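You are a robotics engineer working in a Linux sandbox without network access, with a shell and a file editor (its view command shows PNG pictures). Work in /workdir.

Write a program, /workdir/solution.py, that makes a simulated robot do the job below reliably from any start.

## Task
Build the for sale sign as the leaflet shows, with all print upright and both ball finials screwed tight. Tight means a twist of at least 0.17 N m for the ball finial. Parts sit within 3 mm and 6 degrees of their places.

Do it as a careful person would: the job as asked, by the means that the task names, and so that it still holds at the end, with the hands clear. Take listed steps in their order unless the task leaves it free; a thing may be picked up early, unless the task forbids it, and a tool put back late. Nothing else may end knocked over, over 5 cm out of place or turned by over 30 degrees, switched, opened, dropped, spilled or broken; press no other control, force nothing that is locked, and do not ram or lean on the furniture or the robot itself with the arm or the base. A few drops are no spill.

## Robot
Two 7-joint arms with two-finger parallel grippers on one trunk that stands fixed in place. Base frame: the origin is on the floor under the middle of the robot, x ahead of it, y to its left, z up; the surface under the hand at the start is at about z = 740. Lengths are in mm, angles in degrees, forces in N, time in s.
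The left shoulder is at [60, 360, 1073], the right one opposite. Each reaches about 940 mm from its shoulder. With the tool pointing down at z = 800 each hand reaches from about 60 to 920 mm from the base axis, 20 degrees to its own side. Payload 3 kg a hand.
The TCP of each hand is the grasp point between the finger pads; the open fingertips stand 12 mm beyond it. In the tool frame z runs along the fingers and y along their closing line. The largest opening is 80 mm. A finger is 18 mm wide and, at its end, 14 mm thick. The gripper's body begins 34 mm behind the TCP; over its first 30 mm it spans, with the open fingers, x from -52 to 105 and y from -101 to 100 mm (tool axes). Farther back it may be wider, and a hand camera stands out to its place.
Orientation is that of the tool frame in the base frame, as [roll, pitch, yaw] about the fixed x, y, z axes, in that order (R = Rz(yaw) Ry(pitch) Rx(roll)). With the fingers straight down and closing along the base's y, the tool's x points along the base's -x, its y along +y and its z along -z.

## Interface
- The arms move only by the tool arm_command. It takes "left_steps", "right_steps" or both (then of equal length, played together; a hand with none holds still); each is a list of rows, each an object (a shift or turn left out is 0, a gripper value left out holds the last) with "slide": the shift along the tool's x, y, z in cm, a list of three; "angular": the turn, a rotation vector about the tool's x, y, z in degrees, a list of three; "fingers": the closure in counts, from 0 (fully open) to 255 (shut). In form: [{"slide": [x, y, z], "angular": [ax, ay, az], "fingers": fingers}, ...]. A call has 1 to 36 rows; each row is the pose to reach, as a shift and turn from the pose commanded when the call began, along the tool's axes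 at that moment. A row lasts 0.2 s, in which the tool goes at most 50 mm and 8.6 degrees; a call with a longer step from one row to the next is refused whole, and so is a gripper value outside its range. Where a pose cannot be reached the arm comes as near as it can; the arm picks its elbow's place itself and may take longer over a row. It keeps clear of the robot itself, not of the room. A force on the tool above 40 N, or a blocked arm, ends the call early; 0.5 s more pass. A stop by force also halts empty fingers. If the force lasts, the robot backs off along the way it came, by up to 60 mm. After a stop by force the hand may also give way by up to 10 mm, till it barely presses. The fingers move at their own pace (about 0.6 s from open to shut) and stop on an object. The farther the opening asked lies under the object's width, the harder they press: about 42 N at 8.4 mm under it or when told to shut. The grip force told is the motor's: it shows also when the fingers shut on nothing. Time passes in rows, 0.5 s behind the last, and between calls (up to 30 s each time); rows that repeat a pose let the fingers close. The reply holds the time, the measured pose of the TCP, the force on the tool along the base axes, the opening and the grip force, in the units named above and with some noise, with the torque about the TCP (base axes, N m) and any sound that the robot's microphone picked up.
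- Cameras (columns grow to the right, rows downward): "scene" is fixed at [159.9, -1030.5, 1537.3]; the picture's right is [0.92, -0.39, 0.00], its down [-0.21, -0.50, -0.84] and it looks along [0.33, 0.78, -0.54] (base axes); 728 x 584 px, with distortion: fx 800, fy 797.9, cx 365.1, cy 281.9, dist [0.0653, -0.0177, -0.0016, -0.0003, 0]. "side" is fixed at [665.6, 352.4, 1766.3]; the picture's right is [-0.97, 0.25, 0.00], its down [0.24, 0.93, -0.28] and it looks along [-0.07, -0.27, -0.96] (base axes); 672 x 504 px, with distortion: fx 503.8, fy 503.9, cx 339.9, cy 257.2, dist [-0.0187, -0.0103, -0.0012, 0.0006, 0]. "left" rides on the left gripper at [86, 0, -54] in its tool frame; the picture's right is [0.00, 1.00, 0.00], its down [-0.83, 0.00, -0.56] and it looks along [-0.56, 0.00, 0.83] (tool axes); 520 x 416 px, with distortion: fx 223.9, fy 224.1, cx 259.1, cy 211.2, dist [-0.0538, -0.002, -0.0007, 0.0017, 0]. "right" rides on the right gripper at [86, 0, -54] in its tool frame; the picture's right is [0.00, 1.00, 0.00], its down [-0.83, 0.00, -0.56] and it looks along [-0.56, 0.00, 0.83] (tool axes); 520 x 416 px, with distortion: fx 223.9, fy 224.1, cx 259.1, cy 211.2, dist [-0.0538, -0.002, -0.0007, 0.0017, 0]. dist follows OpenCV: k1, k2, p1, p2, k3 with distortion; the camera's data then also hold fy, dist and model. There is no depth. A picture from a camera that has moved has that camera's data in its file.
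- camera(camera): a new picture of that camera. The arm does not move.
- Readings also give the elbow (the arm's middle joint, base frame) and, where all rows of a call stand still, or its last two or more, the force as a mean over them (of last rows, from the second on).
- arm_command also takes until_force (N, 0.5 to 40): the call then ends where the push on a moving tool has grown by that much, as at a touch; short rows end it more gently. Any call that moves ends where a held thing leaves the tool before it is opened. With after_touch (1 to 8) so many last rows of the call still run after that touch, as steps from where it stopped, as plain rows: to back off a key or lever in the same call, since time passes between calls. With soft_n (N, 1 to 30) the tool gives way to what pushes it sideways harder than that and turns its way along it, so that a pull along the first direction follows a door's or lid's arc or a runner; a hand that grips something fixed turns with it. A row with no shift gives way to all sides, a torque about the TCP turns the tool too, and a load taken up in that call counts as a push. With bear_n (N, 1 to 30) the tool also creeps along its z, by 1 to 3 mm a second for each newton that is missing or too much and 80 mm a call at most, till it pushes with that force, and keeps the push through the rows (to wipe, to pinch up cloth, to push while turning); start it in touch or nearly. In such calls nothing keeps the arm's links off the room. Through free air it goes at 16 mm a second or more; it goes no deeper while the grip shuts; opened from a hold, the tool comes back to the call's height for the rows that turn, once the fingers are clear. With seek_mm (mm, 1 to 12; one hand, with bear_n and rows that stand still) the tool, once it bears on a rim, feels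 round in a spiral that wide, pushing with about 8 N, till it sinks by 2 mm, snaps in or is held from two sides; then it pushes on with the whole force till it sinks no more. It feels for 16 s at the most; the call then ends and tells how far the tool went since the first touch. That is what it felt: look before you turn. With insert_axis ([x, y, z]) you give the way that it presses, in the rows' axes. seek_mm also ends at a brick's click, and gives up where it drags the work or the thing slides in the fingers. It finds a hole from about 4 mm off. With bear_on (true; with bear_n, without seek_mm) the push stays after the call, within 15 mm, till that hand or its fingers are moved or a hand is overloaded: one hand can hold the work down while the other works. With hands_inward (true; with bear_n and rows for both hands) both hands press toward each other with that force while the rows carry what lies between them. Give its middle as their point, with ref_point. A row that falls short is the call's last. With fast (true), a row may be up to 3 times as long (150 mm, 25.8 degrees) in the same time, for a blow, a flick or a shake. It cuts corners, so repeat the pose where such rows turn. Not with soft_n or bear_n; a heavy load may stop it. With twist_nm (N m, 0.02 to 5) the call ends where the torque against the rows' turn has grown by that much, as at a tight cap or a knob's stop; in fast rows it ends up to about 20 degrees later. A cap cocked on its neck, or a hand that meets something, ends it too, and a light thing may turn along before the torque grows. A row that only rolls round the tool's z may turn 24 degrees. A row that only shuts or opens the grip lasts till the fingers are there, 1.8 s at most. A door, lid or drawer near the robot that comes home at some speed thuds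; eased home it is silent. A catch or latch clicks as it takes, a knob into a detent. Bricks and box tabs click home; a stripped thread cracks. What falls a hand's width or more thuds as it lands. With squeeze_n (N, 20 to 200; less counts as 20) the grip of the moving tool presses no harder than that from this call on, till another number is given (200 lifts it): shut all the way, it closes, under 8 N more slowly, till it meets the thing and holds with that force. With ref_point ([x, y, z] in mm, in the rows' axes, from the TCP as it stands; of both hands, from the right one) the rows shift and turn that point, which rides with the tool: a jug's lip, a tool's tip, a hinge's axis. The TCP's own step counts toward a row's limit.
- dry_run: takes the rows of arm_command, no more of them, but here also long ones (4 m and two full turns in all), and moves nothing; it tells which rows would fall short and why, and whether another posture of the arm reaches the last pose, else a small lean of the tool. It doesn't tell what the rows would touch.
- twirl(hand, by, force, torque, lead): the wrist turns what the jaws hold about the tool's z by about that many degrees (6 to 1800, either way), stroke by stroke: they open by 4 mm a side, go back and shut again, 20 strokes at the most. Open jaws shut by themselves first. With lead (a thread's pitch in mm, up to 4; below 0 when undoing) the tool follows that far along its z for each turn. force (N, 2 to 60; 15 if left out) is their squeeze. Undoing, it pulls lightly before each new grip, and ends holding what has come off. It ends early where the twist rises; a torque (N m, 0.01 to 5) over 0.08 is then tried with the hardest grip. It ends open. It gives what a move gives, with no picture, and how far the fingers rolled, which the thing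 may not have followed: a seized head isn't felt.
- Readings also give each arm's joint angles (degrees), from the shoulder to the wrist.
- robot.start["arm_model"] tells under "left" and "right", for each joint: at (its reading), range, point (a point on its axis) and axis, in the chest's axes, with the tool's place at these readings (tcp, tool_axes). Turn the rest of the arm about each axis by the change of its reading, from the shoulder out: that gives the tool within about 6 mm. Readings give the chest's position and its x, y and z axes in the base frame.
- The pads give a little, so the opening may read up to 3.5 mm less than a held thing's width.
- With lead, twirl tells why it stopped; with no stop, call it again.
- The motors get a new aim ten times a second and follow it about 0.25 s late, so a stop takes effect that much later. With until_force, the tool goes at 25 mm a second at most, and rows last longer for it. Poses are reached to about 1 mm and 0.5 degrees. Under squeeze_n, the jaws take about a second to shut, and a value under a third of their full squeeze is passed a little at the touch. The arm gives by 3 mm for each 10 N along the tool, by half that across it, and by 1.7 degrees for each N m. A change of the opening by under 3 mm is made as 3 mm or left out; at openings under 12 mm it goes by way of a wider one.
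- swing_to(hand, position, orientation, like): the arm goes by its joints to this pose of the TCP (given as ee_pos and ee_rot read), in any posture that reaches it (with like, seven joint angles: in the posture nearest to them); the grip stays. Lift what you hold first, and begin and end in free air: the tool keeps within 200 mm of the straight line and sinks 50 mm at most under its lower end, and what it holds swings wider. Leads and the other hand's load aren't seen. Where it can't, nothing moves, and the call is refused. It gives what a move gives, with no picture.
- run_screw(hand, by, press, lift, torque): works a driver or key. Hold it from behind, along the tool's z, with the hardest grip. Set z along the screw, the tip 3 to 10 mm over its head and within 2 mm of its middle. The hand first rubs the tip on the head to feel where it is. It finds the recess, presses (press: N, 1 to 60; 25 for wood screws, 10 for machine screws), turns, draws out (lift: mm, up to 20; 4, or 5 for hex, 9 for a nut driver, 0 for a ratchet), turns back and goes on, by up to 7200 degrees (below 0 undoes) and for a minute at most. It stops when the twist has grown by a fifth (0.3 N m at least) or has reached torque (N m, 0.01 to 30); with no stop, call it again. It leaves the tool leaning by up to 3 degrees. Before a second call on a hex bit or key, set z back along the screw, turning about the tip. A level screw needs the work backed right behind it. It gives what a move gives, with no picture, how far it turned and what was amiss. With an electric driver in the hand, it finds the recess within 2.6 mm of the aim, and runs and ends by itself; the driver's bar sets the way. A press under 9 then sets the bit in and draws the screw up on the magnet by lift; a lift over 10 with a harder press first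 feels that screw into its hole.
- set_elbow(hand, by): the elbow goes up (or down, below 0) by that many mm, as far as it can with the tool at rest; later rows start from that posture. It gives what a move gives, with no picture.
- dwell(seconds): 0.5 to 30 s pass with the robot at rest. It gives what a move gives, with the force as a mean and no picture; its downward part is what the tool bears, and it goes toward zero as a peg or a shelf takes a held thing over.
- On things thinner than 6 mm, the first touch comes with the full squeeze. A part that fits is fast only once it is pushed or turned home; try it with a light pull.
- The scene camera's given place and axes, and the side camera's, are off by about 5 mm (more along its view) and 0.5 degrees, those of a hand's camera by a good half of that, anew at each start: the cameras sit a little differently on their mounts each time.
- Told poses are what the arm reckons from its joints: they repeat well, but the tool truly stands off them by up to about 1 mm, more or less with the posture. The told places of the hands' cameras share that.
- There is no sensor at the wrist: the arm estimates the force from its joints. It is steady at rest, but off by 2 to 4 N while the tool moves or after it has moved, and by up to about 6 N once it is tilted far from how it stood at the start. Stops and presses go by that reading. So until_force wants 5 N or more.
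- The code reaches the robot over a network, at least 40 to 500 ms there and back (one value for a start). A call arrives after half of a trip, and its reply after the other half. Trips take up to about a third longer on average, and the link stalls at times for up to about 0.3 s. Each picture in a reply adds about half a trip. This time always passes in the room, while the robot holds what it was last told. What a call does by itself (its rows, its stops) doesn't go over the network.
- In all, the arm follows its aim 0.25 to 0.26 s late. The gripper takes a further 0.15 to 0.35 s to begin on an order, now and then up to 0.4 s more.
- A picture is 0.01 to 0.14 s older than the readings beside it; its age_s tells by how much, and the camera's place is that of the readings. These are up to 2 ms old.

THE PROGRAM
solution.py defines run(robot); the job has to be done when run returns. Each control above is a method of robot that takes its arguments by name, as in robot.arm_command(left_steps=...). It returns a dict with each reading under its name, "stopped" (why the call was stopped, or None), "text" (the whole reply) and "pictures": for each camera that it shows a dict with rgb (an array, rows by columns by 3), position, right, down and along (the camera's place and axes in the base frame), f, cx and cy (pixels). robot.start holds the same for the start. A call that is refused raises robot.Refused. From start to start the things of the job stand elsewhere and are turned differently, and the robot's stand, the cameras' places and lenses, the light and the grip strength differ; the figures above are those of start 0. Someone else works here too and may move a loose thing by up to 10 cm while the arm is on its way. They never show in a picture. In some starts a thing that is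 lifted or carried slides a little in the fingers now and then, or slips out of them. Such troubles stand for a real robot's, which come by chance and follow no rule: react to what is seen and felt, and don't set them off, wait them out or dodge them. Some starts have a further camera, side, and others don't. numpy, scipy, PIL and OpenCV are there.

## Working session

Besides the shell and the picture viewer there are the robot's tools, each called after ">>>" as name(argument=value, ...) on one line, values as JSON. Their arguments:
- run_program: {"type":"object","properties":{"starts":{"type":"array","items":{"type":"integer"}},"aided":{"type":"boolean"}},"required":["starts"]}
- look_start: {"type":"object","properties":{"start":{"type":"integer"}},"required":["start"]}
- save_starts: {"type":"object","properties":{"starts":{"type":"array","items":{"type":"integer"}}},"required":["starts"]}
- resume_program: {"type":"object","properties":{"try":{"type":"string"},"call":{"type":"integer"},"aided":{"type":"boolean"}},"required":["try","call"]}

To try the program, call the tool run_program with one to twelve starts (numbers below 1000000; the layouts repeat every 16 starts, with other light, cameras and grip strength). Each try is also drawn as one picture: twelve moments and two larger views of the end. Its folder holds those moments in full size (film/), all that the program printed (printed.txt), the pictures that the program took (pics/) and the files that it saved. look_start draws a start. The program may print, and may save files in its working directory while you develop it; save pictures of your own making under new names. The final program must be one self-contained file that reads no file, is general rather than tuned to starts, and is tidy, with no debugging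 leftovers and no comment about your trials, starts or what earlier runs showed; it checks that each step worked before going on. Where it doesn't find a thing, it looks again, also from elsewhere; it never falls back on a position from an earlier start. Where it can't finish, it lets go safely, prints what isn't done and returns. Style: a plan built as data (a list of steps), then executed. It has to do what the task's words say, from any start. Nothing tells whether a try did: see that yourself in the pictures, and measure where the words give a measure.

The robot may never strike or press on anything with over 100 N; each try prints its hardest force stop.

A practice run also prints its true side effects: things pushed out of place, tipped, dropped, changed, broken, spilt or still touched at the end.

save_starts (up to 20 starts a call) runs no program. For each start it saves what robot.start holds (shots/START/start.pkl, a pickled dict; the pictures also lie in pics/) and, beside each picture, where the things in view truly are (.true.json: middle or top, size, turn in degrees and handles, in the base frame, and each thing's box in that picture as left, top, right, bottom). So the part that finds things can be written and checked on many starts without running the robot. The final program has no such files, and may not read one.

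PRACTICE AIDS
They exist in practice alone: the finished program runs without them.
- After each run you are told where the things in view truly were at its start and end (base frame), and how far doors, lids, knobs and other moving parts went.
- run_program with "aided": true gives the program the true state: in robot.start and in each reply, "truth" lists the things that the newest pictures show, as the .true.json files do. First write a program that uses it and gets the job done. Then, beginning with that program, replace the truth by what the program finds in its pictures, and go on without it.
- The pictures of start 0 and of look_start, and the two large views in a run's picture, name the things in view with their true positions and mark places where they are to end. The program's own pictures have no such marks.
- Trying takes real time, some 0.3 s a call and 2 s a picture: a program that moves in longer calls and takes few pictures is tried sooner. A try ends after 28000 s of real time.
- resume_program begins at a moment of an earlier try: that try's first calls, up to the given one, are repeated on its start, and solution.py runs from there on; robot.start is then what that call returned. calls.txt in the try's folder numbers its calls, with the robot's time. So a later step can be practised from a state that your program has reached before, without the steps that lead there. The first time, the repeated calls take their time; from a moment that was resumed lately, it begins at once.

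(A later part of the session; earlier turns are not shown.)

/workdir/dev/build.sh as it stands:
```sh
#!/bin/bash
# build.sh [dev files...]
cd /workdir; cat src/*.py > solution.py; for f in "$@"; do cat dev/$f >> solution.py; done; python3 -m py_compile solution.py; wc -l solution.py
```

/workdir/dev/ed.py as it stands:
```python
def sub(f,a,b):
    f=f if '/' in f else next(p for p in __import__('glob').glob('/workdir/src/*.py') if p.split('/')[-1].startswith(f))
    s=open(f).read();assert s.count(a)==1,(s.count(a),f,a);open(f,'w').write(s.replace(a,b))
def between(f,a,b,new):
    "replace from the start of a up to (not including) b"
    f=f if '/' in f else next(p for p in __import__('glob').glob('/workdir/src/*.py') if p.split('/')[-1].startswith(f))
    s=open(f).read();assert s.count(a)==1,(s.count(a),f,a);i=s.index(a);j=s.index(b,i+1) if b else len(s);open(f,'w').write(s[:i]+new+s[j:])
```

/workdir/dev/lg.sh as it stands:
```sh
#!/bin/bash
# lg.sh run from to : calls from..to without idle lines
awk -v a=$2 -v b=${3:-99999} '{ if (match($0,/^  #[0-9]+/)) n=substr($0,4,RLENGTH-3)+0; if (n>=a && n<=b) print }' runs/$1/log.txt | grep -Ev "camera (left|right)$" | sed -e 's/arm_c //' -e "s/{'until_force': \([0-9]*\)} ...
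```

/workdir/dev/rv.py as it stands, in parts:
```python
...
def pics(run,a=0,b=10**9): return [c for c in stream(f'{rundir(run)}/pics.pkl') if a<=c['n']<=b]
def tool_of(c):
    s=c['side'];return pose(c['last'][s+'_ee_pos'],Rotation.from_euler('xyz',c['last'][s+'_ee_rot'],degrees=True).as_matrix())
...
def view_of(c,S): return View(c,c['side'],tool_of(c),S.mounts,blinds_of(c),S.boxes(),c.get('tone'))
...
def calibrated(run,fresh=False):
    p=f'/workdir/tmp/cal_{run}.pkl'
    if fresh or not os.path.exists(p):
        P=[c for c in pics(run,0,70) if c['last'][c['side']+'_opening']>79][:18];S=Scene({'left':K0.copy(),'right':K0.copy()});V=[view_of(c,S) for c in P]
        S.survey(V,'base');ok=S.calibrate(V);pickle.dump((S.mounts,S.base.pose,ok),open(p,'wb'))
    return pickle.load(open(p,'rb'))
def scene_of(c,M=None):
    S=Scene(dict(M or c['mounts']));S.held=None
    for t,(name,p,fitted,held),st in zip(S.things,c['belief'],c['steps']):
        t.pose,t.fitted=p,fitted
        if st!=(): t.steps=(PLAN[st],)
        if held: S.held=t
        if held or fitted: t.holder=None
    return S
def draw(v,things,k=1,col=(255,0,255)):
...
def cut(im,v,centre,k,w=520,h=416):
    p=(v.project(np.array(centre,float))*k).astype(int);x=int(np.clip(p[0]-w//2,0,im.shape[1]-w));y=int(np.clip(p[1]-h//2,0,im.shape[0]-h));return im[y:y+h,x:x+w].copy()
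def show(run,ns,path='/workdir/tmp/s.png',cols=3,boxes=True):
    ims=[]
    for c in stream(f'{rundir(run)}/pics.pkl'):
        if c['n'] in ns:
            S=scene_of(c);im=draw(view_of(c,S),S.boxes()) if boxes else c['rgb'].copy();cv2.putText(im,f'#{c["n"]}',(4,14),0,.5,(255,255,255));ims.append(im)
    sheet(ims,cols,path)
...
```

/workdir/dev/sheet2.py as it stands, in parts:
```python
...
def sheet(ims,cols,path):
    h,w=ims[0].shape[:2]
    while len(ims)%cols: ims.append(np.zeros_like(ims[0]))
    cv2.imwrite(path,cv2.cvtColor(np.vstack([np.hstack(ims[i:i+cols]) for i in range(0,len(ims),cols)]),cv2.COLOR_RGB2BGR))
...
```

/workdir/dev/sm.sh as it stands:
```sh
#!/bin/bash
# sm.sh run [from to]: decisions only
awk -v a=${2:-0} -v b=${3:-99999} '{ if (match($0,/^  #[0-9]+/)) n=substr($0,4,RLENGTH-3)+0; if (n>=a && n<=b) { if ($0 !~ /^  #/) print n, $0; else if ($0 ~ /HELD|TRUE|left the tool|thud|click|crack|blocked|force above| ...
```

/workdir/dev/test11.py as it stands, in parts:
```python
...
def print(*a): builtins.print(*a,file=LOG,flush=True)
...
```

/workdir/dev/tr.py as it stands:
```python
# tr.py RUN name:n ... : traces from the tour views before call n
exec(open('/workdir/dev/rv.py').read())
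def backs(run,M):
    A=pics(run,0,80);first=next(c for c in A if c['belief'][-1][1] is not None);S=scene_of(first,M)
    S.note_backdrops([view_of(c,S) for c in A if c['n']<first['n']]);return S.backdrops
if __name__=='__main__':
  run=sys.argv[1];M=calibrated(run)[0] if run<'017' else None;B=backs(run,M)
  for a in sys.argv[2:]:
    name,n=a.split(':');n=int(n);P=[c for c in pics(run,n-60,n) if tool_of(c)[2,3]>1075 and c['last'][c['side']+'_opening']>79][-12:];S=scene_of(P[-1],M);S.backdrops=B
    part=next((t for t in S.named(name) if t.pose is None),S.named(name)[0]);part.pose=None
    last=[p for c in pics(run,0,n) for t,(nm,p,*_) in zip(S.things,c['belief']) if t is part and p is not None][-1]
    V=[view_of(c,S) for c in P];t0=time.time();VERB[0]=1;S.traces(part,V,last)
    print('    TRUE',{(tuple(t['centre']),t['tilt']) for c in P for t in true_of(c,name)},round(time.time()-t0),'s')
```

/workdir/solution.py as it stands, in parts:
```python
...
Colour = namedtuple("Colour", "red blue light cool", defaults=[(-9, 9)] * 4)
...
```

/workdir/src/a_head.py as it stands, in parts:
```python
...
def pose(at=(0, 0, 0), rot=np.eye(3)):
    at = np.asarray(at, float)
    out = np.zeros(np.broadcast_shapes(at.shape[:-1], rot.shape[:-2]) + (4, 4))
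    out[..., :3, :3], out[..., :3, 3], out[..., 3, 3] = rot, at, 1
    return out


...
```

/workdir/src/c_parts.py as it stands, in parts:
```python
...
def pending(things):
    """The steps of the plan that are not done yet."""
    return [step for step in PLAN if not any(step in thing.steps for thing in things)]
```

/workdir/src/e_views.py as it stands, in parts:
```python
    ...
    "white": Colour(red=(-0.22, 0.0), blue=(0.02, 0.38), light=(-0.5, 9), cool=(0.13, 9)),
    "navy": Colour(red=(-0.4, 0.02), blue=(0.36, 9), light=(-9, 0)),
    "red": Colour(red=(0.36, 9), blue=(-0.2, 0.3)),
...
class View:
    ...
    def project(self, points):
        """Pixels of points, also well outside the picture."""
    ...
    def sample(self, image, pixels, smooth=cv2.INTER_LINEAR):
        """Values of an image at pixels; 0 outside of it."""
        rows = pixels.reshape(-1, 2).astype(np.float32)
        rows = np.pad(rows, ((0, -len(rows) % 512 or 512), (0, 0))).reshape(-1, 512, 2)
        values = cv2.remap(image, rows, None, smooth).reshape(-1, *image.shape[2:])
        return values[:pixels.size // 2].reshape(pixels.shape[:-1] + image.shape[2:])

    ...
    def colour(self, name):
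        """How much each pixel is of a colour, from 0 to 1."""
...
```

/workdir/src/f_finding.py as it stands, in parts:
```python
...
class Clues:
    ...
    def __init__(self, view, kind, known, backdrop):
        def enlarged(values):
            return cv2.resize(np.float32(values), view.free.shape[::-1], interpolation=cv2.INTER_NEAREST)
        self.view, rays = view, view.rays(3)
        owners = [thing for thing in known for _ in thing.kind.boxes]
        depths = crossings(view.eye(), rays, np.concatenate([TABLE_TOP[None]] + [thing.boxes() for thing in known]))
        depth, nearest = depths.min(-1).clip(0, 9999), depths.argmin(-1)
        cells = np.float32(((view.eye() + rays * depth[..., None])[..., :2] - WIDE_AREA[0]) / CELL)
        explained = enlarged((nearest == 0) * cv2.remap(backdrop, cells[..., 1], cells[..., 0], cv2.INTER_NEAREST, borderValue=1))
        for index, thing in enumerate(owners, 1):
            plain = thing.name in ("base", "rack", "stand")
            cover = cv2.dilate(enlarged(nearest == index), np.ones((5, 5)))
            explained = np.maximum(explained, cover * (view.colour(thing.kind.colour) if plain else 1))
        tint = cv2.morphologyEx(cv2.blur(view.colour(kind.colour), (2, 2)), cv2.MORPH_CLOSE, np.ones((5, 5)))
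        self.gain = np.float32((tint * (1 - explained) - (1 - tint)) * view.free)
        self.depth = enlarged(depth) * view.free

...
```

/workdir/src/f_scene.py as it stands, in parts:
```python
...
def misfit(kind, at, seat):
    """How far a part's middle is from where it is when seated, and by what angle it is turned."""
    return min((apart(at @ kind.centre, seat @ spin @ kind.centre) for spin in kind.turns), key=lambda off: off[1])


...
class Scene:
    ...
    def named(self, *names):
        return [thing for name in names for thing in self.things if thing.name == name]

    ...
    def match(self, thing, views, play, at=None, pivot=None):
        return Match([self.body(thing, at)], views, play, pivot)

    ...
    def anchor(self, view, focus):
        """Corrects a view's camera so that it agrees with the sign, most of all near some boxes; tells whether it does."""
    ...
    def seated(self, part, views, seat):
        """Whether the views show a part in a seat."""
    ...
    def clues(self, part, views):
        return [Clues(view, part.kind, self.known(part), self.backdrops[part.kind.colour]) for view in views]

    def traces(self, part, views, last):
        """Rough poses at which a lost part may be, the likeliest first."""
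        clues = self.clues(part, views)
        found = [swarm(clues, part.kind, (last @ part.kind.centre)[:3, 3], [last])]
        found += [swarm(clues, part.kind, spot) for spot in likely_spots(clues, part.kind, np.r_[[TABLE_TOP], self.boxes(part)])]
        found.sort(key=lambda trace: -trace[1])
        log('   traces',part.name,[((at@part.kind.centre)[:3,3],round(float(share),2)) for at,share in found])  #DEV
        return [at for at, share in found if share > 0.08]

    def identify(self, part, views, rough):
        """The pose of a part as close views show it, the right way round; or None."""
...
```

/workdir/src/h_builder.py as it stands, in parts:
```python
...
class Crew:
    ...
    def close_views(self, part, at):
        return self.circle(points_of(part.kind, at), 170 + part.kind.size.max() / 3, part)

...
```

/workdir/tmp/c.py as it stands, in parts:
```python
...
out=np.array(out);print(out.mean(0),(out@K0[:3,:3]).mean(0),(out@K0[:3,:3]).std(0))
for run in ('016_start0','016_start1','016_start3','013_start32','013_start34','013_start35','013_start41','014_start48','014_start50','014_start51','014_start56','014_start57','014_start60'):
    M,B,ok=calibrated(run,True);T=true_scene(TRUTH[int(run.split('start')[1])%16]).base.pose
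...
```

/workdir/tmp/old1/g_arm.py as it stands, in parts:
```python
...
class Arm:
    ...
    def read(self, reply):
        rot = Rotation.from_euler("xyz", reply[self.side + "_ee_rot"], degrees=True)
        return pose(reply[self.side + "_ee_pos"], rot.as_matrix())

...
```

```bash
cd /workdir; cat > /tmp/t8.py <<'EOF'
__name__='x'
exec(open('/workdir/dev/tr.py').read())
run='016_start0';P=[c for c in pics(run,329,389) if tool_of(c)[2,3]>1075 and c['last'][c['side']+'_opening']>79][-12:];M=calibrated(run)[0];S=scene_of(P[-1],M);S.backdrops=backs(run,M)
h=S.named('panel')[0];h.pose=None
V=[view_of(c,S) for c in P];cl=S.clues(h,V);p=np.array([678,-1,842.])
ims=[]
for i in (0,3,6,9): ims.append(cut(draw(V[i],[],2),V[i],p,2,300,240))
for i in (0,3,6,9): ims.append(cut(cv2.resize(np.dstack([(cl[i].gain*127+128).astype(np.uint8)]*3),None,fx=2,fy=2),V[i],p,2,300,240))
for i in (0,3,6,9): print(V[i].sample(V[i].tones,V[i].project(p+np.array([[0,55,30],[0,-55,30],[0,0,-35.]]))).round(2).tolist())
sheet(ims,4,'/workdir/tmp/s.png')
EOF
python3 /tmp/t8.py | sed -E 's/([0-9]\.[0-9]{2})[0-9]+/\1/g'
```

```text
[[-0.34, 0.69, -1.0, 1.11], [-0.43, 0.80, -1.12, 1.29], [-0.10, 0.20, -0.52, 0.40]]
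[[-0.43, 0.75, -1.07, 1.26], [-0.43, 0.75, -1.05, 1.26], [-0.10, 0.17, -0.46, 0.34]]
[[-0.28, 0.58, -0.88, 0.95], [-0.31, 0.68, -0.92, 1.05], [-0.12, 0.23, -0.50, 0.43]]
[[-0.41, 0.75, -1.12, 1.25], [-0.43, 0.76, -1.08, 1.28], [-0.14, 0.21, -0.51, 0.43]]
```

View /workdir/tmp/s.png

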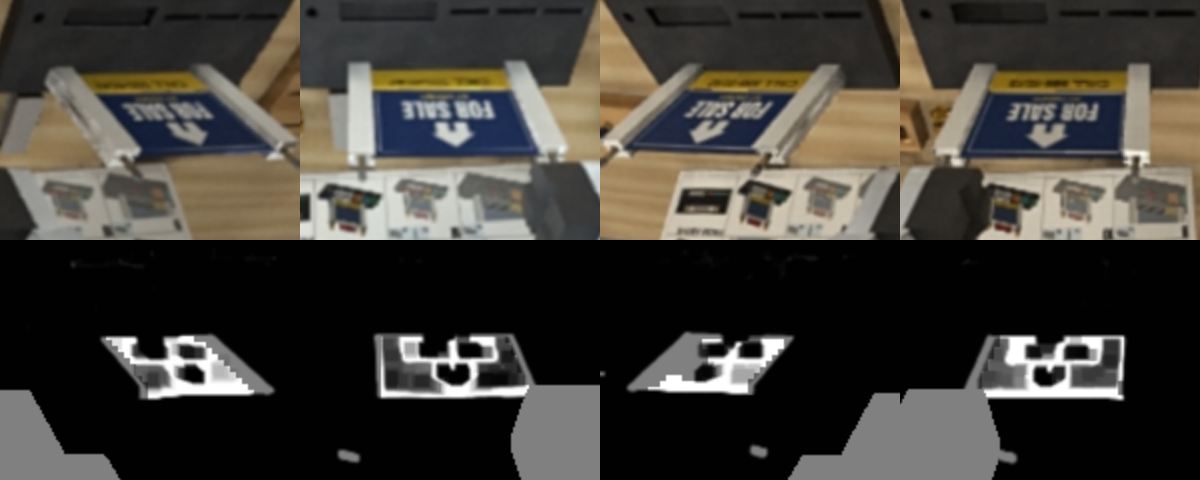

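```bash
cd /workdir; cat > /tmp/e3.py <<'EOF'
exec(open('/workdir/dev/ed.py').read())
sub('e_','"navy": Colour(red=(-0.4, 0.02)','"navy": Colour(red=(-0.62, 0.02)')
sub('f_f','''        tint = cv2.morphologyEx(cv2.blur(view.colour(kind.colour), (2, 2)), cv2.MORPH_CLOSE, np.ones((5, 5)))
''','''        gap = 15 if kind.colour in PRINTED else 5
        tint = cv2.morphologyEx(cv2.blur(view.colour(kind.colour), (2, 2)), cv2.MORPH_CLOSE, np.ones((gap, gap)))
''')
sub('f_s','''        return [at for at, share in found if share > 0.08]
''','''        middles = np.array([(at @ part.kind.centre)[:3, 3] for at, _ in found])
        return [at for k, (at, share) in enumerate(found)
                if share > 0.08 and (np.linalg.norm(middles[:k] - middles[k], axis=1) > 15).all()]
''')
EOF
python3 /tmp/e3.py;  python3 dev/tr.py 016_start0 panel:389 | sed 's/array//g' | cut -c1-150; dev/build.sh hook.py
```

```text
   traces panel [(([682. , -11.1, 842.8]), 0.47), (([679.2,  12.4, 846.7]), 0.31), (([678.8,  13.7, 847.2]), 0.3), (([228.3, 643.5, 837.1]), 0.01)]
    TRUE {((678.0, -1.0, 842.0), 0)} 10 s
2481 solution.py
```

```bash
cd /workdir; cat > /tmp/e3.py <<'EOF'
exec(open('/workdir/dev/ed.py').read())
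between('h_','        views = self.close_views(part, rough)\n        part.pose = self.scene.identify','        if part.holder and not','''        scene, views = self.scene, self.close_views(part, rough)
        for step in pending(scene.things):
            seat = scene.base.pose @ pose(step.seat)
            if isinstance(step, Fit) and step.part == part.name and misfit(part.kind, rough, seat)[0] < 25:
                if scene.seated(part, [view for view in views if scene.anchor(view, seat @ part.kind.boxes)], seat):
                    part.pose, part.fitted, part.steps = seat, True, (step,)
                    return True
        part.pose = scene.identify(part, views, rough) if views else None
        if part.pose is None:
            return False
''')
EOF
python3 /tmp/e3.py; dev/build.sh hook.py
```

```text
2483 solution.py
```

>>> run_program(starts=[64,65,66,67,68,69,70,71], aided=true)

```text
start 64: the program ran to its end; ended at 1662 s after 771 calls; force stops 0; side effects: none; picture: runs/017_start64/film.png
truly, at the start (base frame, mm): sign base middle [638.0, -2.0, 827.0], turned -90.0 degrees; phone strip middle [718.0, 334.0, 762.0], turned -91.0 degrees; for sale panel middle [778.0, 333.0, 792.0], turned -91.0 degrees; open house plate middle [658.0, 335.0, 765.0], turned -91.0 degrees; green feature tile middle [597.0, 276.0, 769.0], turned -91.0 degrees; teal feature tile middle [599.0, 396.0, 769.0], turned -91.0 degrees; orange feature tile middle [598.0, 336.0, 769.0], turned -91.0 degrees; grooved post middle [776.0, -229.0, 816.0], turned -94.0 degrees; grooved post middle [768.0, -348.0, 816.0], turned -94.0 degrees; top rail middle [509.0, 93.0, 747.0], turned -81.0 degrees; card holder middle [777.0, -77.0, 757.0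], turned 16.0 degrees; business card pack middle [642.0, -411.0, 765.0], turned -8.0 degrees; desk pen middle [772.0, -288.0, 806.0], turned -94.0 degrees; ball finial middle [499.0, -233.0, 752.0], turned 46.0 degrees; ball finial middle [765.0, -173.0, 752.0], turned 178.0 degrees; slotted panel holder middle [688.0, 335.0, 750.0], turned -91.0 degrees
truly, at the end (base frame, mm): sign base middle [637.0, -2.0, 827.0], turned -89.0 degrees; phone strip middle [677.0, -1.0, 780.0], turned -89.0 degrees; for sale panel middle [677.0, -2.0, 842.0], turned -89.0 degrees; open house plate middle [658.0, 335.0, 765.0], turned -91.0 degrees; green feature tile middle [597.0, 276.0, 769.0], turned -91.0 degrees; teal feature tile middle [600.0, 396.0, 769.0], turned -91.0 degrees; orange feature tile middle [599.0, 336.0, 769.0], turned -91.0 degrees; grooved post middle [678.0, -89.0, 822.0], turned -89.0 degrees; grooved post middle [675.0, 86.0, 822.0], turned 92.0 degrees; top rail middle [486.0, 94.0, 747.0], turned -66.0 degrees; card holder middle [399.0, 0.0, 757.0], turned -135.0 degrees; business card pack middle [642.0, -411.0, 765.0], turned -8.0 degrees; desk pen middle [772.0, -288.0, 806.0], turned -94.0 degrees; ball finial middle [499.0, -233.0, 752.0], turned 46.0 degrees; ball finial middle [765.0, -173.0, 752.0], turned 178.0 degrees; fan blade middle [530.0, -538.0, 766.0], turned 90.0 degrees
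Stopped: no arm has a way to bring the strip. Not done: fit strip, fit rail, fit finial, screw finial, fit finial, screw finial, fit plate, fit orange tile, fit teal tile, fit green tile, fit holder, fit pack, fit pen.

start 65: the program did not end by itself; ended at 98 s after 54 calls; force stops 0; side effects: none; picture: runs/017_start65/film.png
truly, at the start (base frame, mm): sign base middle [735.0, -85.0, 827.0], turned -91.0 degrees; phone strip middle [812.0, 299.0, 762.0], turned -66.0 degrees; for sale panel middle [867.0, 324.0, 792.0], turned -66.0 degrees; open house plate middle [758.0, 274.0, 765.0], turned -66.0 degrees; green feature tile middle [728.0, 195.0, 769.0], turned -66.0 degrees; teal feature tile middle [678.0, 304.0, 769.0], turned -66.0 degrees; orange feature tile middle [703.0, 249.0, 769.0], turned -66.0 degrees; grooved post middle [811.0, -301.0, 816.0], turned -95.0 degrees; grooved post middle [799.0, -421.0, 816.0], turned -95.0 degrees; top rail middle [533.0, 149.0, 747.0], turned 89.0 degrees; card holder middle [618.0, -179.0, 757.0], turned -111.0 degrees; business card pack middle [448.0, -336.0, 765.0], turned 69.0 degrees; desk pen middle [805.0, -361.0, 806.0], turned -95.0 degrees; ball finial middle [835.0, -119.0, 752.0], turned 100.0 degrees; ball finial middle [496.0, -255.0, 752.0], turned -146.0 degrees; slotted panel holder middle [785.0, 286.0, 750.0], turned -66.0 degrees
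truly, at the end (base frame, mm): sign base middle [735.0, -85.0, 827.0], turned -91.0 degrees; phone strip middle [812.0, 299.0, 762.0], turned -66.0 degrees; for sale panel middle [867.0, 324.0, 792.0], turned -66.0 degrees; open house plate middle [758.0, 274.0, 765.0], turned -66.0 degrees; green feature tile middle [728.0, 195.0, 769.0], turned -66.0 degrees; teal feature tile middle [678.0, 304.0, 769.0], turned -66.0 degrees; orange feature tile middle [703.0, 249.0, 769.0], turned -66.0 degrees; grooved post middle [811.0, -301.0, 816.0], turned -95.0 degrees; grooved post middle [799.0, -421.0, 816.0], turned -95.0 degrees; top rail middle [533.0, 149.0, 747.0], turned 89.0 degrees; card holder middle [618.0, -179.0, 757.0], turned -111.0 degrees; business card pack middle [448.0, -336.0, 765.0], turned 69.0 degrees; desk pen middle [805.0, -361.0, 806.0], turned -95.0 degrees; ball finial middle [835.0, -119.0, 752.0], turned 100.0 degrees; ball finial middle [496.0, -255.0, 752.0], turned -146.0 degrees; post holder middle [805.0, -361.0, 754.0], turned -95.0 degrees

start 66: the program ran to its end; ended at 1719 s after 760 calls; force stops 0; side effects: none; picture: runs/017_start66/film.png
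truly, at the start (base frame, mm): sign base middle [622.0, -79.0, 827.0], turned -91.0 degrees; phone strip middle [708.0, 208.0, 762.0], turned -97.0 degrees; for sale panel middle [767.0, 201.0, 792.0], turned -97.0 degrees; open house plate middle [648.0, 216.0, 765.0], turned -97.0 degrees; green feature tile middle [581.0, 164.0, 769.0], turned -97.0 degrees; teal feature tile middle [596.0, 283.0, 769.0], turned -97.0 degrees; orange feature tile middle [589.0, 223.0, 769.0], turned -97.0 degrees; grooved post middle [737.0, -290.0, 816.0], turned -82.0 degrees; grooved post middle [754.0, -409.0, 816.0], turned -82.0 degrees; top rail middle [450.0, -85.0, 747.0], turned -94.0 degrees; card holder middle [453.0, -296.0, 757.0], turned 108.0 degrees; business card pack middle [752.0, 6.0, 765.0], turned -132.0 degrees; desk pen middle [746.0, -350.0, 806.0], turned -82.0 degrees; ball finial middle [351.0, -347.0, 752.0], turned -130.0 degrees; ball finial middle [567.0, -443.0, 752.0], turned -134.0 degrees; slotted panel holder middle [678.0, 212.0, 750.0], turned -97.0 degrees
truly, at the end (base frame, mm): sign base middle [622.0, -79.0, 827.0], turned -91.0 degrees; phone strip middle [662.0, -79.0, 780.0], turned -91.0 degrees; for sale panel middle [661.0, -79.0, 842.0], turned -91.0 degrees; open house plate middle [648.0, 216.0, 765.0], turned -97.0 degrees; green feature tile middle [581.0, 164.0, 769.0], turned -97.0 degrees; teal feature tile middle [596.0, 283.0, 769.0], turned -97.0 degrees; orange feature tile middle [589.0, 223.0, 769.0], turned -97.0 degrees; grooved post middle [663.0, 8.0, 822.0], turned 89.0 degrees; grooved post middle [660.0, -167.0, 822.0], turned -90.0 degrees; top rail middle [662.0, -79.0, 896.0], turned -91.0 degrees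; card holder middle [453.0, -296.0, 757.0], turned 108.0 degrees; business card pack middle [430.0, 150.0, 765.0], turned 0.0 degrees; desk pen middle [746.0, -350.0, 806.0], turned -82.0 degrees; ball finial middle [351.0, -347.0, 752.0], turned -130.0 degrees; ball finial middle [603.0, -352.0, 752.0], turned 3.0 degrees; fan blade middle [530.0, -638.0, 766.0], turned 90.0 degrees
Stopped: no arm has a way to bring the strip. Not done: fit strip, fit finial, screw finial, fit finial, screw finial, fit plate, fit orange tile, fit teal tile, fit green tile, fit holder, fit pack, fit pen.

start 67: the program ran to its end; ended at 1933 s after 738 calls; force stops 0; side effects: none; picture: runs/017_start67/film.png
truly, at the start (base frame, mm): sign base middle [513.0, -30.0, 827.0], turned 118.0 degrees; phone strip middle [717.0, 278.0, 762.0], turned -104.0 degrees; for sale panel middle [775.0, 263.0, 792.0], turned -104.0 degrees; open house plate middle [659.0, 293.0, 765.0], turned -104.0 degrees; green feature tile middle [586.0, 250.0, 769.0], turned -104.0 degrees; teal feature tile middle [616.0, 366.0, 769.0], turned -104.0 degrees; orange feature tile middle [601.0, 308.0, 769.0], turned -104.0 degrees; grooved post middle [834.0, -263.0, 816.0], turned -113.0 degrees; grooved post middle [788.0, -374.0, 816.0], turned -113.0 degrees; top rail middle [775.0, -52.0, 747.0], turned 89.0 degrees; card holder middle [541.0, -323.0, 757.0], turned 68.0 degrees; business card pack middle [696.0, -12.0, 765.0], turned 108.0 degrees; desk pen middle [811.0, -318.0, 806.0], turned -113.0 degrees; ball finial middle [609.0, -375.0, 752.0], turned 114.0 degrees; ball finial middle [706.0, -257.0, 752.0], turned -55.0 degrees; slotted panel holder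 middle [688.0, 286.0, 750.0], turned -104.0 degrees
truly, at the end (base frame, mm): sign base middle [511.0, -31.0, 827.0], turned 118.0 degrees; phone strip middle [476.0, -50.0, 780.0], turned -61.0 degrees; for sale panel middle [475.0, -49.0, 842.0], turned -61.0 degrees; open house plate middle [475.0, -49.0, 913.0], turned 118.0 degrees; green feature tile middle [607.0, -125.0, 775.0], turned -62.0 degrees; teal feature tile middle [583.0, -81.0, 775.0], turned -62.0 degrees; orange feature tile middle [560.0, -37.0, 775.0], turned 118.0 degrees; grooved post middle [518.0, -127.0, 822.0], turned -62.0 degrees; grooved post middle [434.0, 28.0, 822.0], turned -62.0 degrees; top rail middle [475.0, -49.0, 896.0], turned -62.0 degrees; card holder middle [400.0, -775.0, 752.0], turned 176.0 degrees; business card pack middle [696.0, -12.0, 765.0], turned 108.0 degrees; desk pen middle [811.0, -318.0, 806.0], turned -113.0 degrees; ball finial middle [434.0, 27.0, 922.0], turned 41.0 degrees; ball finial middle [518.0, -127.0, 922.0], turned 19.0 degrees; fan blade middle [530.0, -538.0, 766.0], turned 90.0 degrees
Stopped: not found: holder. Not done: fit strip, fit panel, fit holder, fit pack, fit pen.

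start 68: the program ran to its end; ended at 2867 s after 1132 calls; force stops 0; side effects: none; picture: runs/017_start68/film.png
truly, at the start (base frame, mm): sign base middle [578.0, -13.0, 827.0], turned -171.0 degrees; phone strip middle [766.0, 286.0, 762.0], turned -88.0 degrees; for sale panel middle [826.0, 288.0, 792.0], turned -88.0 degrees; open house plate middle [707.0, 284.0, 765.0], turned -88.0 degrees; green feature tile middle [649.0, 222.0, 769.0], turned -88.0 degrees; teal feature tile middle [644.0, 342.0, 769.0], turned -88.0 degrees; orange feature tile middle [647.0, 282.0, 769.0], turned -88.0 degrees; grooved post middle [771.0, -180.0, 816.0], turned -78.0 degrees; grooved post middle [797.0, -297.0, 816.0], turned -78.0 degrees; top rail middle [560.0, -241.0, 747.0], turned -76.0 degrees; card holder middle [870.0, 32.0, 757.0], turned -118.0 degrees; business card pack middle [574.0, -461.0, 765.0], turned 82.0 degrees; desk pen middle [784.0, -238.0, 806.0], turned -78.0 degrees; ball finial middle [848.0, -424.0, 752.0], turned -137.0 degrees; ball finial middle [652.0, -249.0, 752.0], turned 37.0 degrees; post holder middle [784.0, -239.0, 754.0], turned -78.0 degrees
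truly, at the end (base frame, mm): sign base middle [550.0, -13.0, 827.0], turned -157.0 degrees; phone strip middle [566.0, -50.0, 780.0], turned 23.0 degrees; for sale panel middle [566.0, -50.0, 842.0], turned -157.0 degrees; open house plate middle [566.0, -49.0, 913.0], turned 24.0 degrees; green feature tile middle [652.0, 74.0, 775.0], turned 23.0 degrees; teal feature tile middle [606.0, 55.0, 775.0], turned -157.0 degrees; orange feature tile middle [560.0, 35.0, 775.0], turned -157.0 degrees; grooved post middle [485.0, -85.0, 822.0], turned 23.0 degrees; grooved post middle [647.0, -15.0, 822.0], turned 23.0 degrees; top rail middle [566.0, -50.0, 896.0], turned -156.0 degrees; card holder middle [481.0, 0.0, 773.0], turned -157.0 degrees; business card pack middle [549.0, -300.0, 765.0], turned 180.0 degrees; desk pen middle [784.0, -239.0, 806.0], turned -78.0 degrees; ball finial middle [647.0, -15.0, 922.0], turned -157.0 degrees; ball finial middle [485.0, -85.0, 922.0], turned -34.0 degrees; fan blade middle [630.0, -588.0, 766.0], turned 90.0 degrees
Stopped: no arm has a way to bring the strip. Not done: fit strip, fit pack, fit pen.

start 69: the program ran to its end; ended at 2543 s after 1085 calls; force stops 0; side effects: none; picture: runs/017_start69/film.png
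truly, at the start (base frame, mm): sign base middle [800.0, -96.0, 827.0], turned 68.0 degrees; phone strip middle [770.0, 214.0, 762.0], turned -80.0 degrees; for sale panel middle [829.0, 225.0, 792.0], turned -80.0 degrees; open house plate middle [711.0, 203.0, 765.0], turned -80.0 degrees; green feature tile middle [663.0, 133.0, 769.0], turned -80.0 degrees; teal feature tile middle [642.0, 251.0, 769.0], turned -80.0 degrees; orange feature tile middle [652.0, 192.0, 769.0], turned -80.0 degrees; grooved post middle [881.0, -328.0, 816.0], turned -83.0 degrees; grooved post middle [896.0, -448.0, 816.0], turned -83.0 degrees; top rail middle [520.0, -91.0, 747.0], turned 27.0 degrees; card holder middle [506.0, -288.0, 757.0], turned -117.0 degrees; business card pack middle [636.0, -378.0, 765.0], turned 159.0 degrees; desk pen middle [889.0, -388.0, 806.0], turned -83.0 degrees; ball finial middle [756.0, -322.0, 752.0], turned -91.0 degrees; ball finial middle [656.0, -454.0, 752.0], turned -109.0 degrees; slotted panel holder middle [741.0, 208.0, 750.0], turned -80.0 degrees
truly, at the end (base frame, mm): sign base middle [740.0, -95.0, 827.0], turned 82.0 degrees; phone strip middle [701.0, -90.0, 780.0], turned -98.0 degrees; for sale panel middle [701.0, -90.0, 842.0], turned -98.0 degrees; open house plate middle [701.0, -90.0, 913.0], turned -98.0 degrees; green feature tile middle [663.0, 133.0, 769.0], turned -80.0 degrees; teal feature tile middle [550.0, -1.0, 763.0], turned 90.0 degrees; orange feature tile middle [776.0, -128.0, 775.0], turned 82.0 degrees; grooved post middle [712.0, -2.0, 822.0], turned -97.0 degrees; grooved post middle [689.0, -177.0, 822.0], turned 82.0 degrees; top rail middle [701.0, -90.0, 896.0], turned -98.0 degrees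; card holder middle [506.0, -288.0, 757.0], turned -117.0 degrees; business card pack middle [636.0, -378.0, 765.0], turned 159.0 degrees; desk pen middle [889.0, -388.0, 806.0], turned -83.0 degrees; ball finial middle [689.0, -177.0, 922.0], turned -52.0 degrees; ball finial middle [712.0, -3.0, 922.0], turned -76.0 degrees; fan blade middle [630.0, -638.0, 766.0], turned 90.0 degrees
Stopped: no arm has a way to bring the strip. Not done: fit strip, fit teal tile, fit green tile, fit holder, fit pack, fit pen.

start 70: the program ran to its end; ended at 2464 s after 994 calls; force stops 0; side effects: none; picture: runs/017_start70/film.png
truly, at the start (base frame, mm): sign base middle [748.0, 37.0, 827.0], turned 65.0 degrees; phone strip middle [652.0, 358.0, 762.0], turned -89.0 degrees; for sale panel middle [712.0, 360.0, 792.0], turned -89.0 degrees; open house plate middle [592.0, 357.0, 765.0], turned -89.0 degrees; green feature tile middle [533.0, 296.0, 769.0], turned -89.0 degrees; teal feature tile middle [531.0, 416.0, 769.0], turned -89.0 degrees; orange feature tile middle [532.0, 356.0, 769.0], turned -89.0 degrees; grooved post middle [852.0, -179.0, 816.0], turned -91.0 degrees; grooved post middle [850.0, -298.0, 816.0], turned -91.0 degrees; top rail middle [499.0, 139.0, 747.0], turned -125.0 degrees; card holder middle [529.0, -175.0, 757.0], turned -8.0 degrees; business card pack middle [707.0, -311.0, 765.0], turned 105.0 degrees; desk pen middle [851.0, -238.0, 806.0], turned -91.0 degrees; ball finial middle [490.0, -109.0, 752.0], turned 50.0 degrees; ball finial middle [779.0, -338.0, 752.0], turned -112.0 degrees; slotted panel holder middle [622.0, 358.0, 750.0], turned -89.0 degrees
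truly, at the end (base frame, mm): sign base middle [691.0, 39.0, 827.0], turned 66.0 degrees; phone strip middle [654.0, 55.0, 780.0], turned -114.0 degrees; for sale panel middle [654.0, 55.0, 842.0], turned -114.0 degrees; open house plate middle [655.0, 55.0, 913.0], turned -114.0 degrees; green feature tile middle [533.0, 296.0, 769.0], turned -89.0 degrees; teal feature tile middle [694.0, -49.0, 775.0], turned 66.0 degrees; orange feature tile middle [715.0, -3.0, 775.0], turned 66.0 degrees; grooved post middle [618.0, -25.0, 822.0], turned -115.0 degrees; grooved post middle [691.0, 135.0, 822.0], turned -115.0 degrees; top rail middle [654.0, 55.0, 896.0], turned -114.0 degrees; card holder middle [529.0, -175.0, 757.0], turned -8.0 degrees; business card pack middle [707.0, -311.0, 765.0], turned 105.0 degrees; desk pen middle [851.0, -238.0, 806.0], turned -91.0 degrees; ball finial middle [690.0, 136.0, 922.0], turned -144.0 degrees; ball finial middle [618.0, -25.0, 922.0], turned -155.0 degrees; fan blade middle [580.0, -488.0, 766.0], turned 90.0 degrees
Stopped: no arm has a way to bring the strip. Not done: fit strip, fit green tile, fit holder, fit pack, fit pen.

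start 71: the program ran to its end; ended at 2977 s after 1066 calls; force stops 0; side effects: none; picture: runs/017_start71/film.png
truly, at the start (base frame, mm): sign base middle [654.0, -119.0, 827.0], turned -89.0 degrees; phone strip middle [756.0, 234.0, 762.0], turned -85.0 degrees; for sale panel middle [815.0, 239.0, 792.0], turned -85.0 degrees; open house plate middle [696.0, 229.0, 765.0], turned -85.0 degrees; green feature tile middle [641.0, 164.0, 769.0], turned -85.0 degrees; teal feature tile middle [631.0, 283.0, 769.0], turned -85.0 degrees; orange feature tile middle [636.0, 223.0, 769.0], turned -85.0 degrees; grooved post middle [769.0, -391.0, 816.0], turned -93.0 degrees; grooved post middle [762.0, -511.0, 816.0], turned -93.0 degrees; top rail middle [462.0, 65.0, 747.0], turned -88.0 degrees; card holder middle [482.0, -162.0, 757.0], turned 26.0 degrees; business card pack middle [483.0, -386.0, 765.0], turned 27.0 degrees; desk pen middle [765.0, -451.0, 806.0], turned -93.0 degrees; ball finial middle [580.0, -453.0, 752.0], turned -99.0 degrees; ball finial middle [943.0, -315.0, 752.0], turned 48.0 degrees; fan blade middle [580.0, -638.0, 766.0], turned 90.0 degrees
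truly, at the end (base frame, mm): sign base middle [654.0, -119.0, 827.0], turned -89.0 degrees; phone strip middle [695.0, -118.0, 780.0], turned -89.0 degrees; for sale panel middle [695.0, -118.0, 842.0], turned -89.0 degrees; open house plate middle [694.0, -118.0, 913.0], turned -89.0 degrees; green feature tile middle [641.0, 164.0, 769.0], turned -85.0 degrees; teal feature tile middle [631.0, 283.0, 769.0], turned -85.0 degrees; orange feature tile middle [462.0, 0.0, 763.0], turned -89.0 degrees; grooved post middle [696.0, -206.0, 822.0], turned -89.0 degrees; grooved post middle [693.0, -30.0, 822.0], turned -89.0 degrees; top rail middle [695.0, -118.0, 896.0], turned -89.0 degrees; card holder middle [482.0, -162.0, 757.0], turned 26.0 degrees; business card pack middle [483.0, -386.0, 765.0], turned 27.0 degrees; desk pen middle [766.0, -451.0, 806.0], turned -93.0 degrees; ball finial middle [693.0, -30.0, 922.0], turned -68.0 degrees; ball finial middle [696.0, -206.0, 922.0], turned 111.0 degrees; fan blade middle [580.0, -638.0, 766.0], turned 90.0 degrees
Stopped: no arm has a way to bring the strip. Not done: fit strip, fit orange tile, fit teal tile, fit green tile, fit holder, fit pack, fit pen.
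```

```bash
cd /workdir; cat runs/017_start65/printed.txt | tail -5; tail -3 runs/017_start65/log.txt | cut -c1-200; ls -la runs/017_start65 | head -12; for s in 64 66 67 68 69 70 71; do echo == $s; dev/sm.sh 017_start$s | grep -E "TROUBLE|SHIFTED" | cut -c1-70 | head -12 | sed 's/TROUBLE//' | tr '\n' '|'; echo; done
```

```text
  #53 98s arm_c r n4 [801.1, -208.9, 1015.9] F [-0.5, -0.9, -1.0] o 80.1  
  #54 camera right
SURVEY missing [] {'left': (array([ 84.8,  -1. , -54. ]), [-27.18, -26.99, 87.21]), 'right': (array([ 85.5,   0.7, -54.5]), [-27.04, -27.19, 87.19])}
total 13164
drwxr-xr-x  4 agent agent     4096 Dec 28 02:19 .
drwxr-xr-x 52 agent agent     4096 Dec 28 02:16 ..
-rw-r--r--  1 agent agent     1018 Jan  1  1970 calls.txt
drwxr-xr-x  2 agent agent     4096 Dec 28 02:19 film
-rw-r--r--  1 agent agent  1473913 Jan  1  1970 film.png
-rw-r--r--  1 agent agent     3164 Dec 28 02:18 log.txt
drwxr-xr-x  2 agent agent     4096 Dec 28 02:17 pics
-rw-r--r--  1 agent agent 11847369 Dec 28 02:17 pics.pkl
-rw-r--r--  1 agent agent        0 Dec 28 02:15 printed.txt
-rw-r--r--  1 agent agent   130748 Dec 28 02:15 solution.py
== 64
291  the part has slipped out of the left hand|381  the part has slipped out of the right hand|447  no arm has a way to bring the strip|487  no arm has a way to bring the strip|527  no arm has a way to bring the strip|567  no arm has a way to bring the strip|607  no arm has a way to bring the strip|647  no arm has a way to bring the strip|687  no arm has a way to bring the strip|728  no arm has a way to bring the strip|768  no arm has a way to bring the strip|
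== 66
321  the fingers have missed the finial|433  no arm has a way to bring the strip|474  no arm has a way to bring the strip|515  no arm has a way to bring the strip|556  no arm has a way to bring the strip|596  no arm has a way to bring the strip|636  no arm has a way to bring the strip|677  no arm has a way to bring the strip|718  no arm has a way to bring the strip|758  no arm has a way to bring the strip|
== 67
594 SHIFTED|600  the right arm cannot swing to its place|601  again the part has slipped out of the right hand|
== 68
364 SHIFTED|714  the pack does not go in|783  no arm has a way to bring the strip|824  no arm has a way to bring the strip|865  no arm has a way to bring the strip|906  no arm has a way to bring the strip|959  no arm has a way to bring the strip|1000  no arm has a way to bring the strip|1041  no arm has a way to bring the strip|1082  no arm has a way to bring the strip|1123  no arm has a way to bring the strip|
== 69
659  the teal tile does not go in|712 SHIFTED|743  no arm has a way to bring the strip|784  no arm has a way to bring the strip|825  no arm has a way to bring the strip|866  no arm has a way to bring the strip|907  no arm has a way to bring the strip|948  no arm has a way to bring the strip|988  no arm has a way to bring the strip|1029  no arm has a way to bring the strip|1069  no arm has a way to bring the strip|
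== 70
412 SHIFTED|587  the right arm cannot swing to its place|641  no arm has a way to bring the strip|682  no arm has a way to bring the strip|723  no arm has a way to bring the strip|764  no arm has a way to bring the strip|804  no arm has a way to bring the strip|857  no arm has a way to bring the strip|898  no arm has a way to bring the strip|939  no arm has a way to bring the strip|980  no arm has a way to bring the strip|
== 71
620  the orange tile does not go in|689  no arm has a way to bring the strip|766  no arm has a way to bring the strip|807  no arm has a way to bring the strip|848  no arm has a way to bring the strip|902  no arm has a way to bring the strip|943  no arm has a way to bring the strip|983  no arm has a way to bring the strip|1023  no arm has a way to bring the strip|1064  no arm has a way to bring the strip|
```

```bash
cd /workdir; dmesg 2>/dev/null | tail -3; cat /sys/fs/cgroup/memory.events 2>/dev/null | head -5; X="anchor" W=170 dev/sm.sh 017_start71 540 622 | head -40
```

```text
 #542 camera right HELD orange tile tool[1.3 -0.5 -0.3] dz -1.0 dtilt -0 dyaw 2.4
 #543 camera left HELD orange tile tool[-0.5 -0.9 1. ] dz -1.0 dtilt -0 dyaw 2.4
543 gauge [0.5 0.1 -0.1] [-0. -0.3 0. ] s 0.93 0.94 0.57 views 2
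543 poke (0, 0.7, 0) foot -0.9 [-0.2 -0.4 -0.9]
 #549 camera right HELD orange tile tool[0.5 -0.7 -0.1] dz -0.4 dtilt -0 dyaw 1.9
 #550 camera left HELD orange tile tool[-0.7 -0.4 0.4] dz -0.4 dtilt -0 dyaw 1.9
550 gauge [-0.3 -0. 0.2] [-0. 0.5 -0. ] s 0.93 0.93 0.59 views 2
550 poke (0, -0.7, 0) foot -0.8 [0.1 -0.3 -0.8]
 #556 camera right HELD orange tile tool[0.3 -0.8 -0.7] dz 0.0 dtilt -0 dyaw 1.9
 #557 camera left HELD orange tile tool[-0.8 -0.8 -0. ] dz 0.0 dtilt -0 dyaw 1.9
557 gauge [-0.3 0.1 0.1] [0. 0.3 0. ] s 0.94 0.97 0.61 views 2
557 poke (0.7, 0, 0) foot -1.1 [0.6 -0.3 -1.2]
 #563 camera right HELD orange tile tool[0.1 0. -0.4] dz 0.2 dtilt 1 dyaw 1.9
 #564 camera left HELD orange tile tool[0. -0.4 -0.2] dz 0.2 dtilt 1 dyaw 1.9
564 gauge [0.5 0.2 -0.6] [0.1 -1.1 0. ] s 0.92 0.82 0.51 views 2
564 poke (-0.7, 0, 0) foot -0.4 [-0.5 -0.4 -0.6]
 #570 camera right HELD orange tile tool[0.8 -0.4 -0.5] dz -0.5 dtilt 1 dyaw 1.8
 #571 camera left HELD orange tile tool[-0.4 -0.8 0.5] dz -0.5 dtilt 1 dyaw 1.8
571 gauge [-0.2 -0. 0.8] [0.1 0.7 -0. ] s 0.93 0.88 0.64 views 2
571 poke (0, 0, 0.45) foot -1.2 [-0.5 -0.1 -1.3]
 #577 camera right HELD orange tile tool[0.6 -0.9 -0.3] dz -0.4 dtilt 1 dyaw 1.4
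 #578 camera left HELD orange tile tool[-0.9 -0.5 0.4] dz -0.4 dtilt 1 dyaw 1.4
578 gauge [-0.5 -0.3 -0.2] [-0. 0.1 0. ] s 0.95 0.89 0.58 views 2
578 poke (0, 0, -0.45) foot -1.4 [0. -0.4 -1.4]
 #584 camera right HELD orange tile tool[0.1 0.4 -0.6] dz 0.2 dtilt -0 dyaw 1.4
 #585 camera left HELD orange tile tool[0.4 -0.6 -0.2] dz 0.2 dtilt 1 dyaw 1.4
585 gauge [0.7 0.4 -0.4] [0. -0.2 0. ] s 0.92 0.87 0.55 views 2
585 poke (0.6, 0.7, 0) foot -0.8 [0.8 0.2 -0.8]
 #590 camera right HELD orange tile tool[0.9 -0.6 -0.2] dz -0.7 dtilt 1 dyaw 2.0
 #591 camera left HELD orange tile tool[-0.6 -0.6 0.7] dz -0.7 dtilt 1 dyaw 2.0
591 gauge [-0.2 -0.3 0.3] [-0. 0.1 -0. ] s 0.92 0.97 0.62 views 2
591 poke (-0.6, -0.7, 0) foot -0.5 [-0.8 -0.5 -0.6]
 #597 camera right HELD orange tile tool[0.5 -0.7 -0.4] dz -0.2 dtilt 1 dyaw 1.4
 #598 camera left HELD orange tile tool[-0.7 -0.6 0.2] dz -0.2 dtilt 1 dyaw 1.4
598 gauge [-0.4 -0. 0.3] [0.1 0.2 -0. ] s 0.93 0.96 0.6 views 2
598 poke (0.6, -0.7, 0) foot -1.0 [0.4 -0.4 -1. ]
 #604 camera right HELD orange tile tool[0.2 0.2 -0.4] dz 0.0 dtilt 1 dyaw 2.0
 #605 camera left HELD orange tile tool[0.2 -0.5 -0. ] dz 0.0 dtilt 1 dyaw 2.0
605 gauge [0.6 0.1 -0.5] [-0.1 -0.2 0. ] s 0.91 0.83 0.52 views 2
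605 poke (-0.6, 0.7, 0) foot -0.5 [-0.5 0.4 -0.5]
```

```bash
cd /workdir; cat > dev/tk.sh <<'EOF'
#!/bin/bash
# tk.sh RUN...: one line for each take: grip, pokes, result
for r in "$@"; do echo == $r; dev/sm.sh $r | awk '/TAKE/{if(l)print l; l=$1" "$3" "$4" "$5" "$6" "$7" "$8; if(match($0,/tilt [0-9]+/)) l=l" "substr($0,RSTART,RLENGTH);p=0} /MOVE/{l=l" >"$3$4$5} /poke/{l=l"p"} / sink/{l=l" s"$4} /seated/{l=l" ok?"} /TROUBLE|SHIFTED/{l=l" !"$1} END{print l}' | tr -d "(',"| grep -E "${G:-.}" | cut -c1-130; done
EOF
chmod +x dev/tk.sh; G="ppp|!|tile|pack|holder" dev/tk.sh 017_start6{4,6,7,8,9} 017_start7{0,1}
```

```text
== 017_start64
54 holder right 3 w 24.0 [-20. tilt 8
280 panel left 0 w 4.0 [0. tilt 0 !291
369 rail right 1 w 26.0 [0. tilt 0 !381 ok? !447 ok? !487 ok? !527 ok? !567 ok? !607 ok? !647 ok? !687 ok? !728 ok? !768
== 017_start66
56 pack left 1 w 15.0 [0. tilt 0
309 finial right 8 w 24.0 [3.5 tilt 30 !321 ok? ok? ok? !433 ok? !474 ok? !515 ok? !556 ok? !596 ok? !636 ok? !677 ok? !718 ok? !7
== 017_start67
374 plate left 0 w 4.0 [0. tilt 0 >seat00pppppp s-1.5 ok?
445 orange tile left 3 w 42.0 tilt 15 >seat015p s0.7 ok?
481 teal tile left 37 w 6.0 tilt 52 >hand3155 >seat245p s8.7 s-1.5 ok?
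535 green tile right 1 w 6.0 tilt 22 >seat122p s-0.6 ok?
571 holder right 5 w 24.0 [-44.5 tilt 38 >seat238 !594 >table3136 !600 !601 ok? ok?
== 017_start68
264 rail right 1 w 26.0 [0. tilt 0 >seat00ppppppp s0.6 ok?
341 finial right 7 w 24.0 [3.5 tilt 30 >seat360 !364 >seat359p s-3.2 ok? ok? ok?
524 orange tile left 3 w 42.0 tilt 0 >seat00p s0.6 ok?
560 teal tile left 5 w 6.0 tilt 45 >seat245p s0.5 ok?
596 green tile left 0 w 6.0 tilt 15 >seat015p s-1.4 ok?
631 holder right 14 w 24.0 [-44.5 tilt 52 >seat652p s2.2 ok?
670 pack right 10 w 15.0 [39.5 tilt 45 >seat445p s4.1 s3.9 s3.8 s4.0 s4.0 s3.9 s3.8 s3.8 !714 ok? !783 ok? !824 ok? !865 ok? !906 
== 017_start69
505 orange tile right 6 w 42.0 tilt 8 >seat27ppp s0.5 ok?
550 teal tile right 10 w 6.0 tilt 38 >seat237ppppppppppppp !659 ok? !712 !743 ok? !784 ok? !825 ok? !866 ok? !907 ok? !948 ok? !98
== 017_start70
374 finial right 36 w 39.0 [3.5 tilt 0 >hand3262 >seat360 !412 >seat465ppp s-0.0 ok? ok? ok?
515 orange tile left 5 w 42.0 tilt 8 >seat38p s-1.9 ok?
551 teal tile left 13 w 6.0 tilt 38 >seat838p s-0.5 ok?
587 green tile right 0 w 6.0 tilt 15 !587 ok? !641 ok? !682 ok? !723 ok? !764 ok? !804 ok? ok? !857 ok? !898 ok? !939 ok? !980
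== 017_start71
502 orange tile left 3 w 42.0 tilt 0 >seat00pppppppppppppp !620 ok? !689 ok? ok? !766 ok? !807 ok? !848 ok? ok? !902 ok? !943 ok? 
```

```bash
cd /workdir; W=150 dev/sm.sh 017_start69 560 612 | grep -E "anchor|poke|camera left|gauge" | sed 's/teal tile//; s/camera//' | head -34;  W=150 dev/lg.sh 017_start69 573 580 | grep '#' | grep -v camera
```

```text
 #569  left HELD  tool[-0.1 -1.8 0.4] dz -1.4 dtilt 2 dyaw 0.5
569 anchor left [-0.1 -0.9 -0.1] s 0.66 0.81
570 anchor right [-0.2 0.4 0.5] s 0.86 0.86
570 gauge [-0.8 0. 0.8] [-0.2 3.5 0.3] s 0.94 1.0 0.76 views 2
 #572  left HELD  tool[-0.9 -1.3 0.2] dz -0.6 dtilt 6 dyaw 0.3
572 anchor left [0.2 -1.5 0. ] s 0.69 0.78
573 anchor right [-0.8 0.3 -0.4] s 0.71 0.9
573 gauge [0.8 0.6 -0.7] [-0.1 2. 0.2] s 0.96 1.0 0.66 views 2
 #578  left HELD  tool[-1. -4.1 0.8] dz -2.7 dtilt 8 dyaw 0.4
578 anchor left [0.1 -0.8 -0.1] s 0.6 0.83
579 anchor right [-0.9 0.1 0.9] s 0.53 0.85
579 gauge [-0.9 0.1 1.5] [0. 1.2 -0.1] s 0.95 1.0 0.73 views 2
579 poke (0, 0, 0) foot -0.1 [-0.8 0.1 -0.6]
 #585  left HELD  tool[-2.2 -4. 0.1] dz -1.7 dtilt 9 dyaw 0.4
585 anchor left [0. -0.9 -0. ] s 0.61 0.81
586 anchor right [-0.8 -0. 1.1] s 0.52 0.88
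586 gauge [0.7 -0.1 -0.3] [0. -1.9 -0. ] s 0.96 1.0 0.67 views 2
586 poke (0, 0, 0) foot -0.6 [1.3 0.2 -1.4]
 #592  left HELD  tool[-2.3 -3.8 -0.3] dz -1.3 dtilt 7 dyaw 0.4
592 anchor left [0.1 -0.9 -0. ] s 0.61 0.82
593 anchor right [-0.7 0.2 1.1] s 0.45 0.91
593 gauge [-1. -0.1 0.6] [-0. 1.4 0.1] s 0.95 1.0 0.81 views 2
593 poke (0, 0.7, 0) foot -0.7 [-0.2 0.5 -1.1]
 #599  left HELD  tool[-2.2 -3. 0.3] dz -1.1 dtilt 8 dyaw -0.1
599 anchor left [0. -0.9 -0. ] s 0.61 0.82
600 anchor right [-0.8 -0.2 0.9] s 0.52 0.81
600 gauge [1.2 -0. -0.6] [-0.1 -1.2 0.2] s 0.96 1.0 0.73 views 2
600 poke (0, -0.7, 0) foot -0.8 [-0.1 -0.3 -1.2]
 #606  left HELD  tool[-1.7 -3.5 0.2] dz -1.6 dtilt 7 dyaw 0.1
606 anchor left [0.1 -0.9 -0. ] s 0.61 0.81
607 anchor right [-0.8 0.1 0.9] s 0.37 0.85
607 gauge [-0.8 0. 0. ] [-0. 0.1 0.1] s 0.95 1.0 0.76 views 2
607 poke (0.7, 0, 0) foot -0.7 [1.5 0.3 -0.7]
 #612  left HELD  tool[-2. -2.8 -0.4] dz -0.7 dtilt 7 dyaw 0.2
 #574 1482s r n5 [766, -201, 807.6] F [0, -1, 0.1] o 5.3 u8 
 #575 1484s r n6 [766, -200, 807.6] F [-0, -1, 0.1] o 5.3 u8 
 #576 1485s r n6 [766, -201, 807.7] F [-0, -0, -0.4] o 5.3 u8 
 #577 1487s r n7 [766, -201, 805.6] F [-0, -1, 0.5] o 5.3 u5 @5: TOUCH
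 #580 1489s r n2 [766, -201, 812.3] F [0, -0, 0.0] o 5.3 
```

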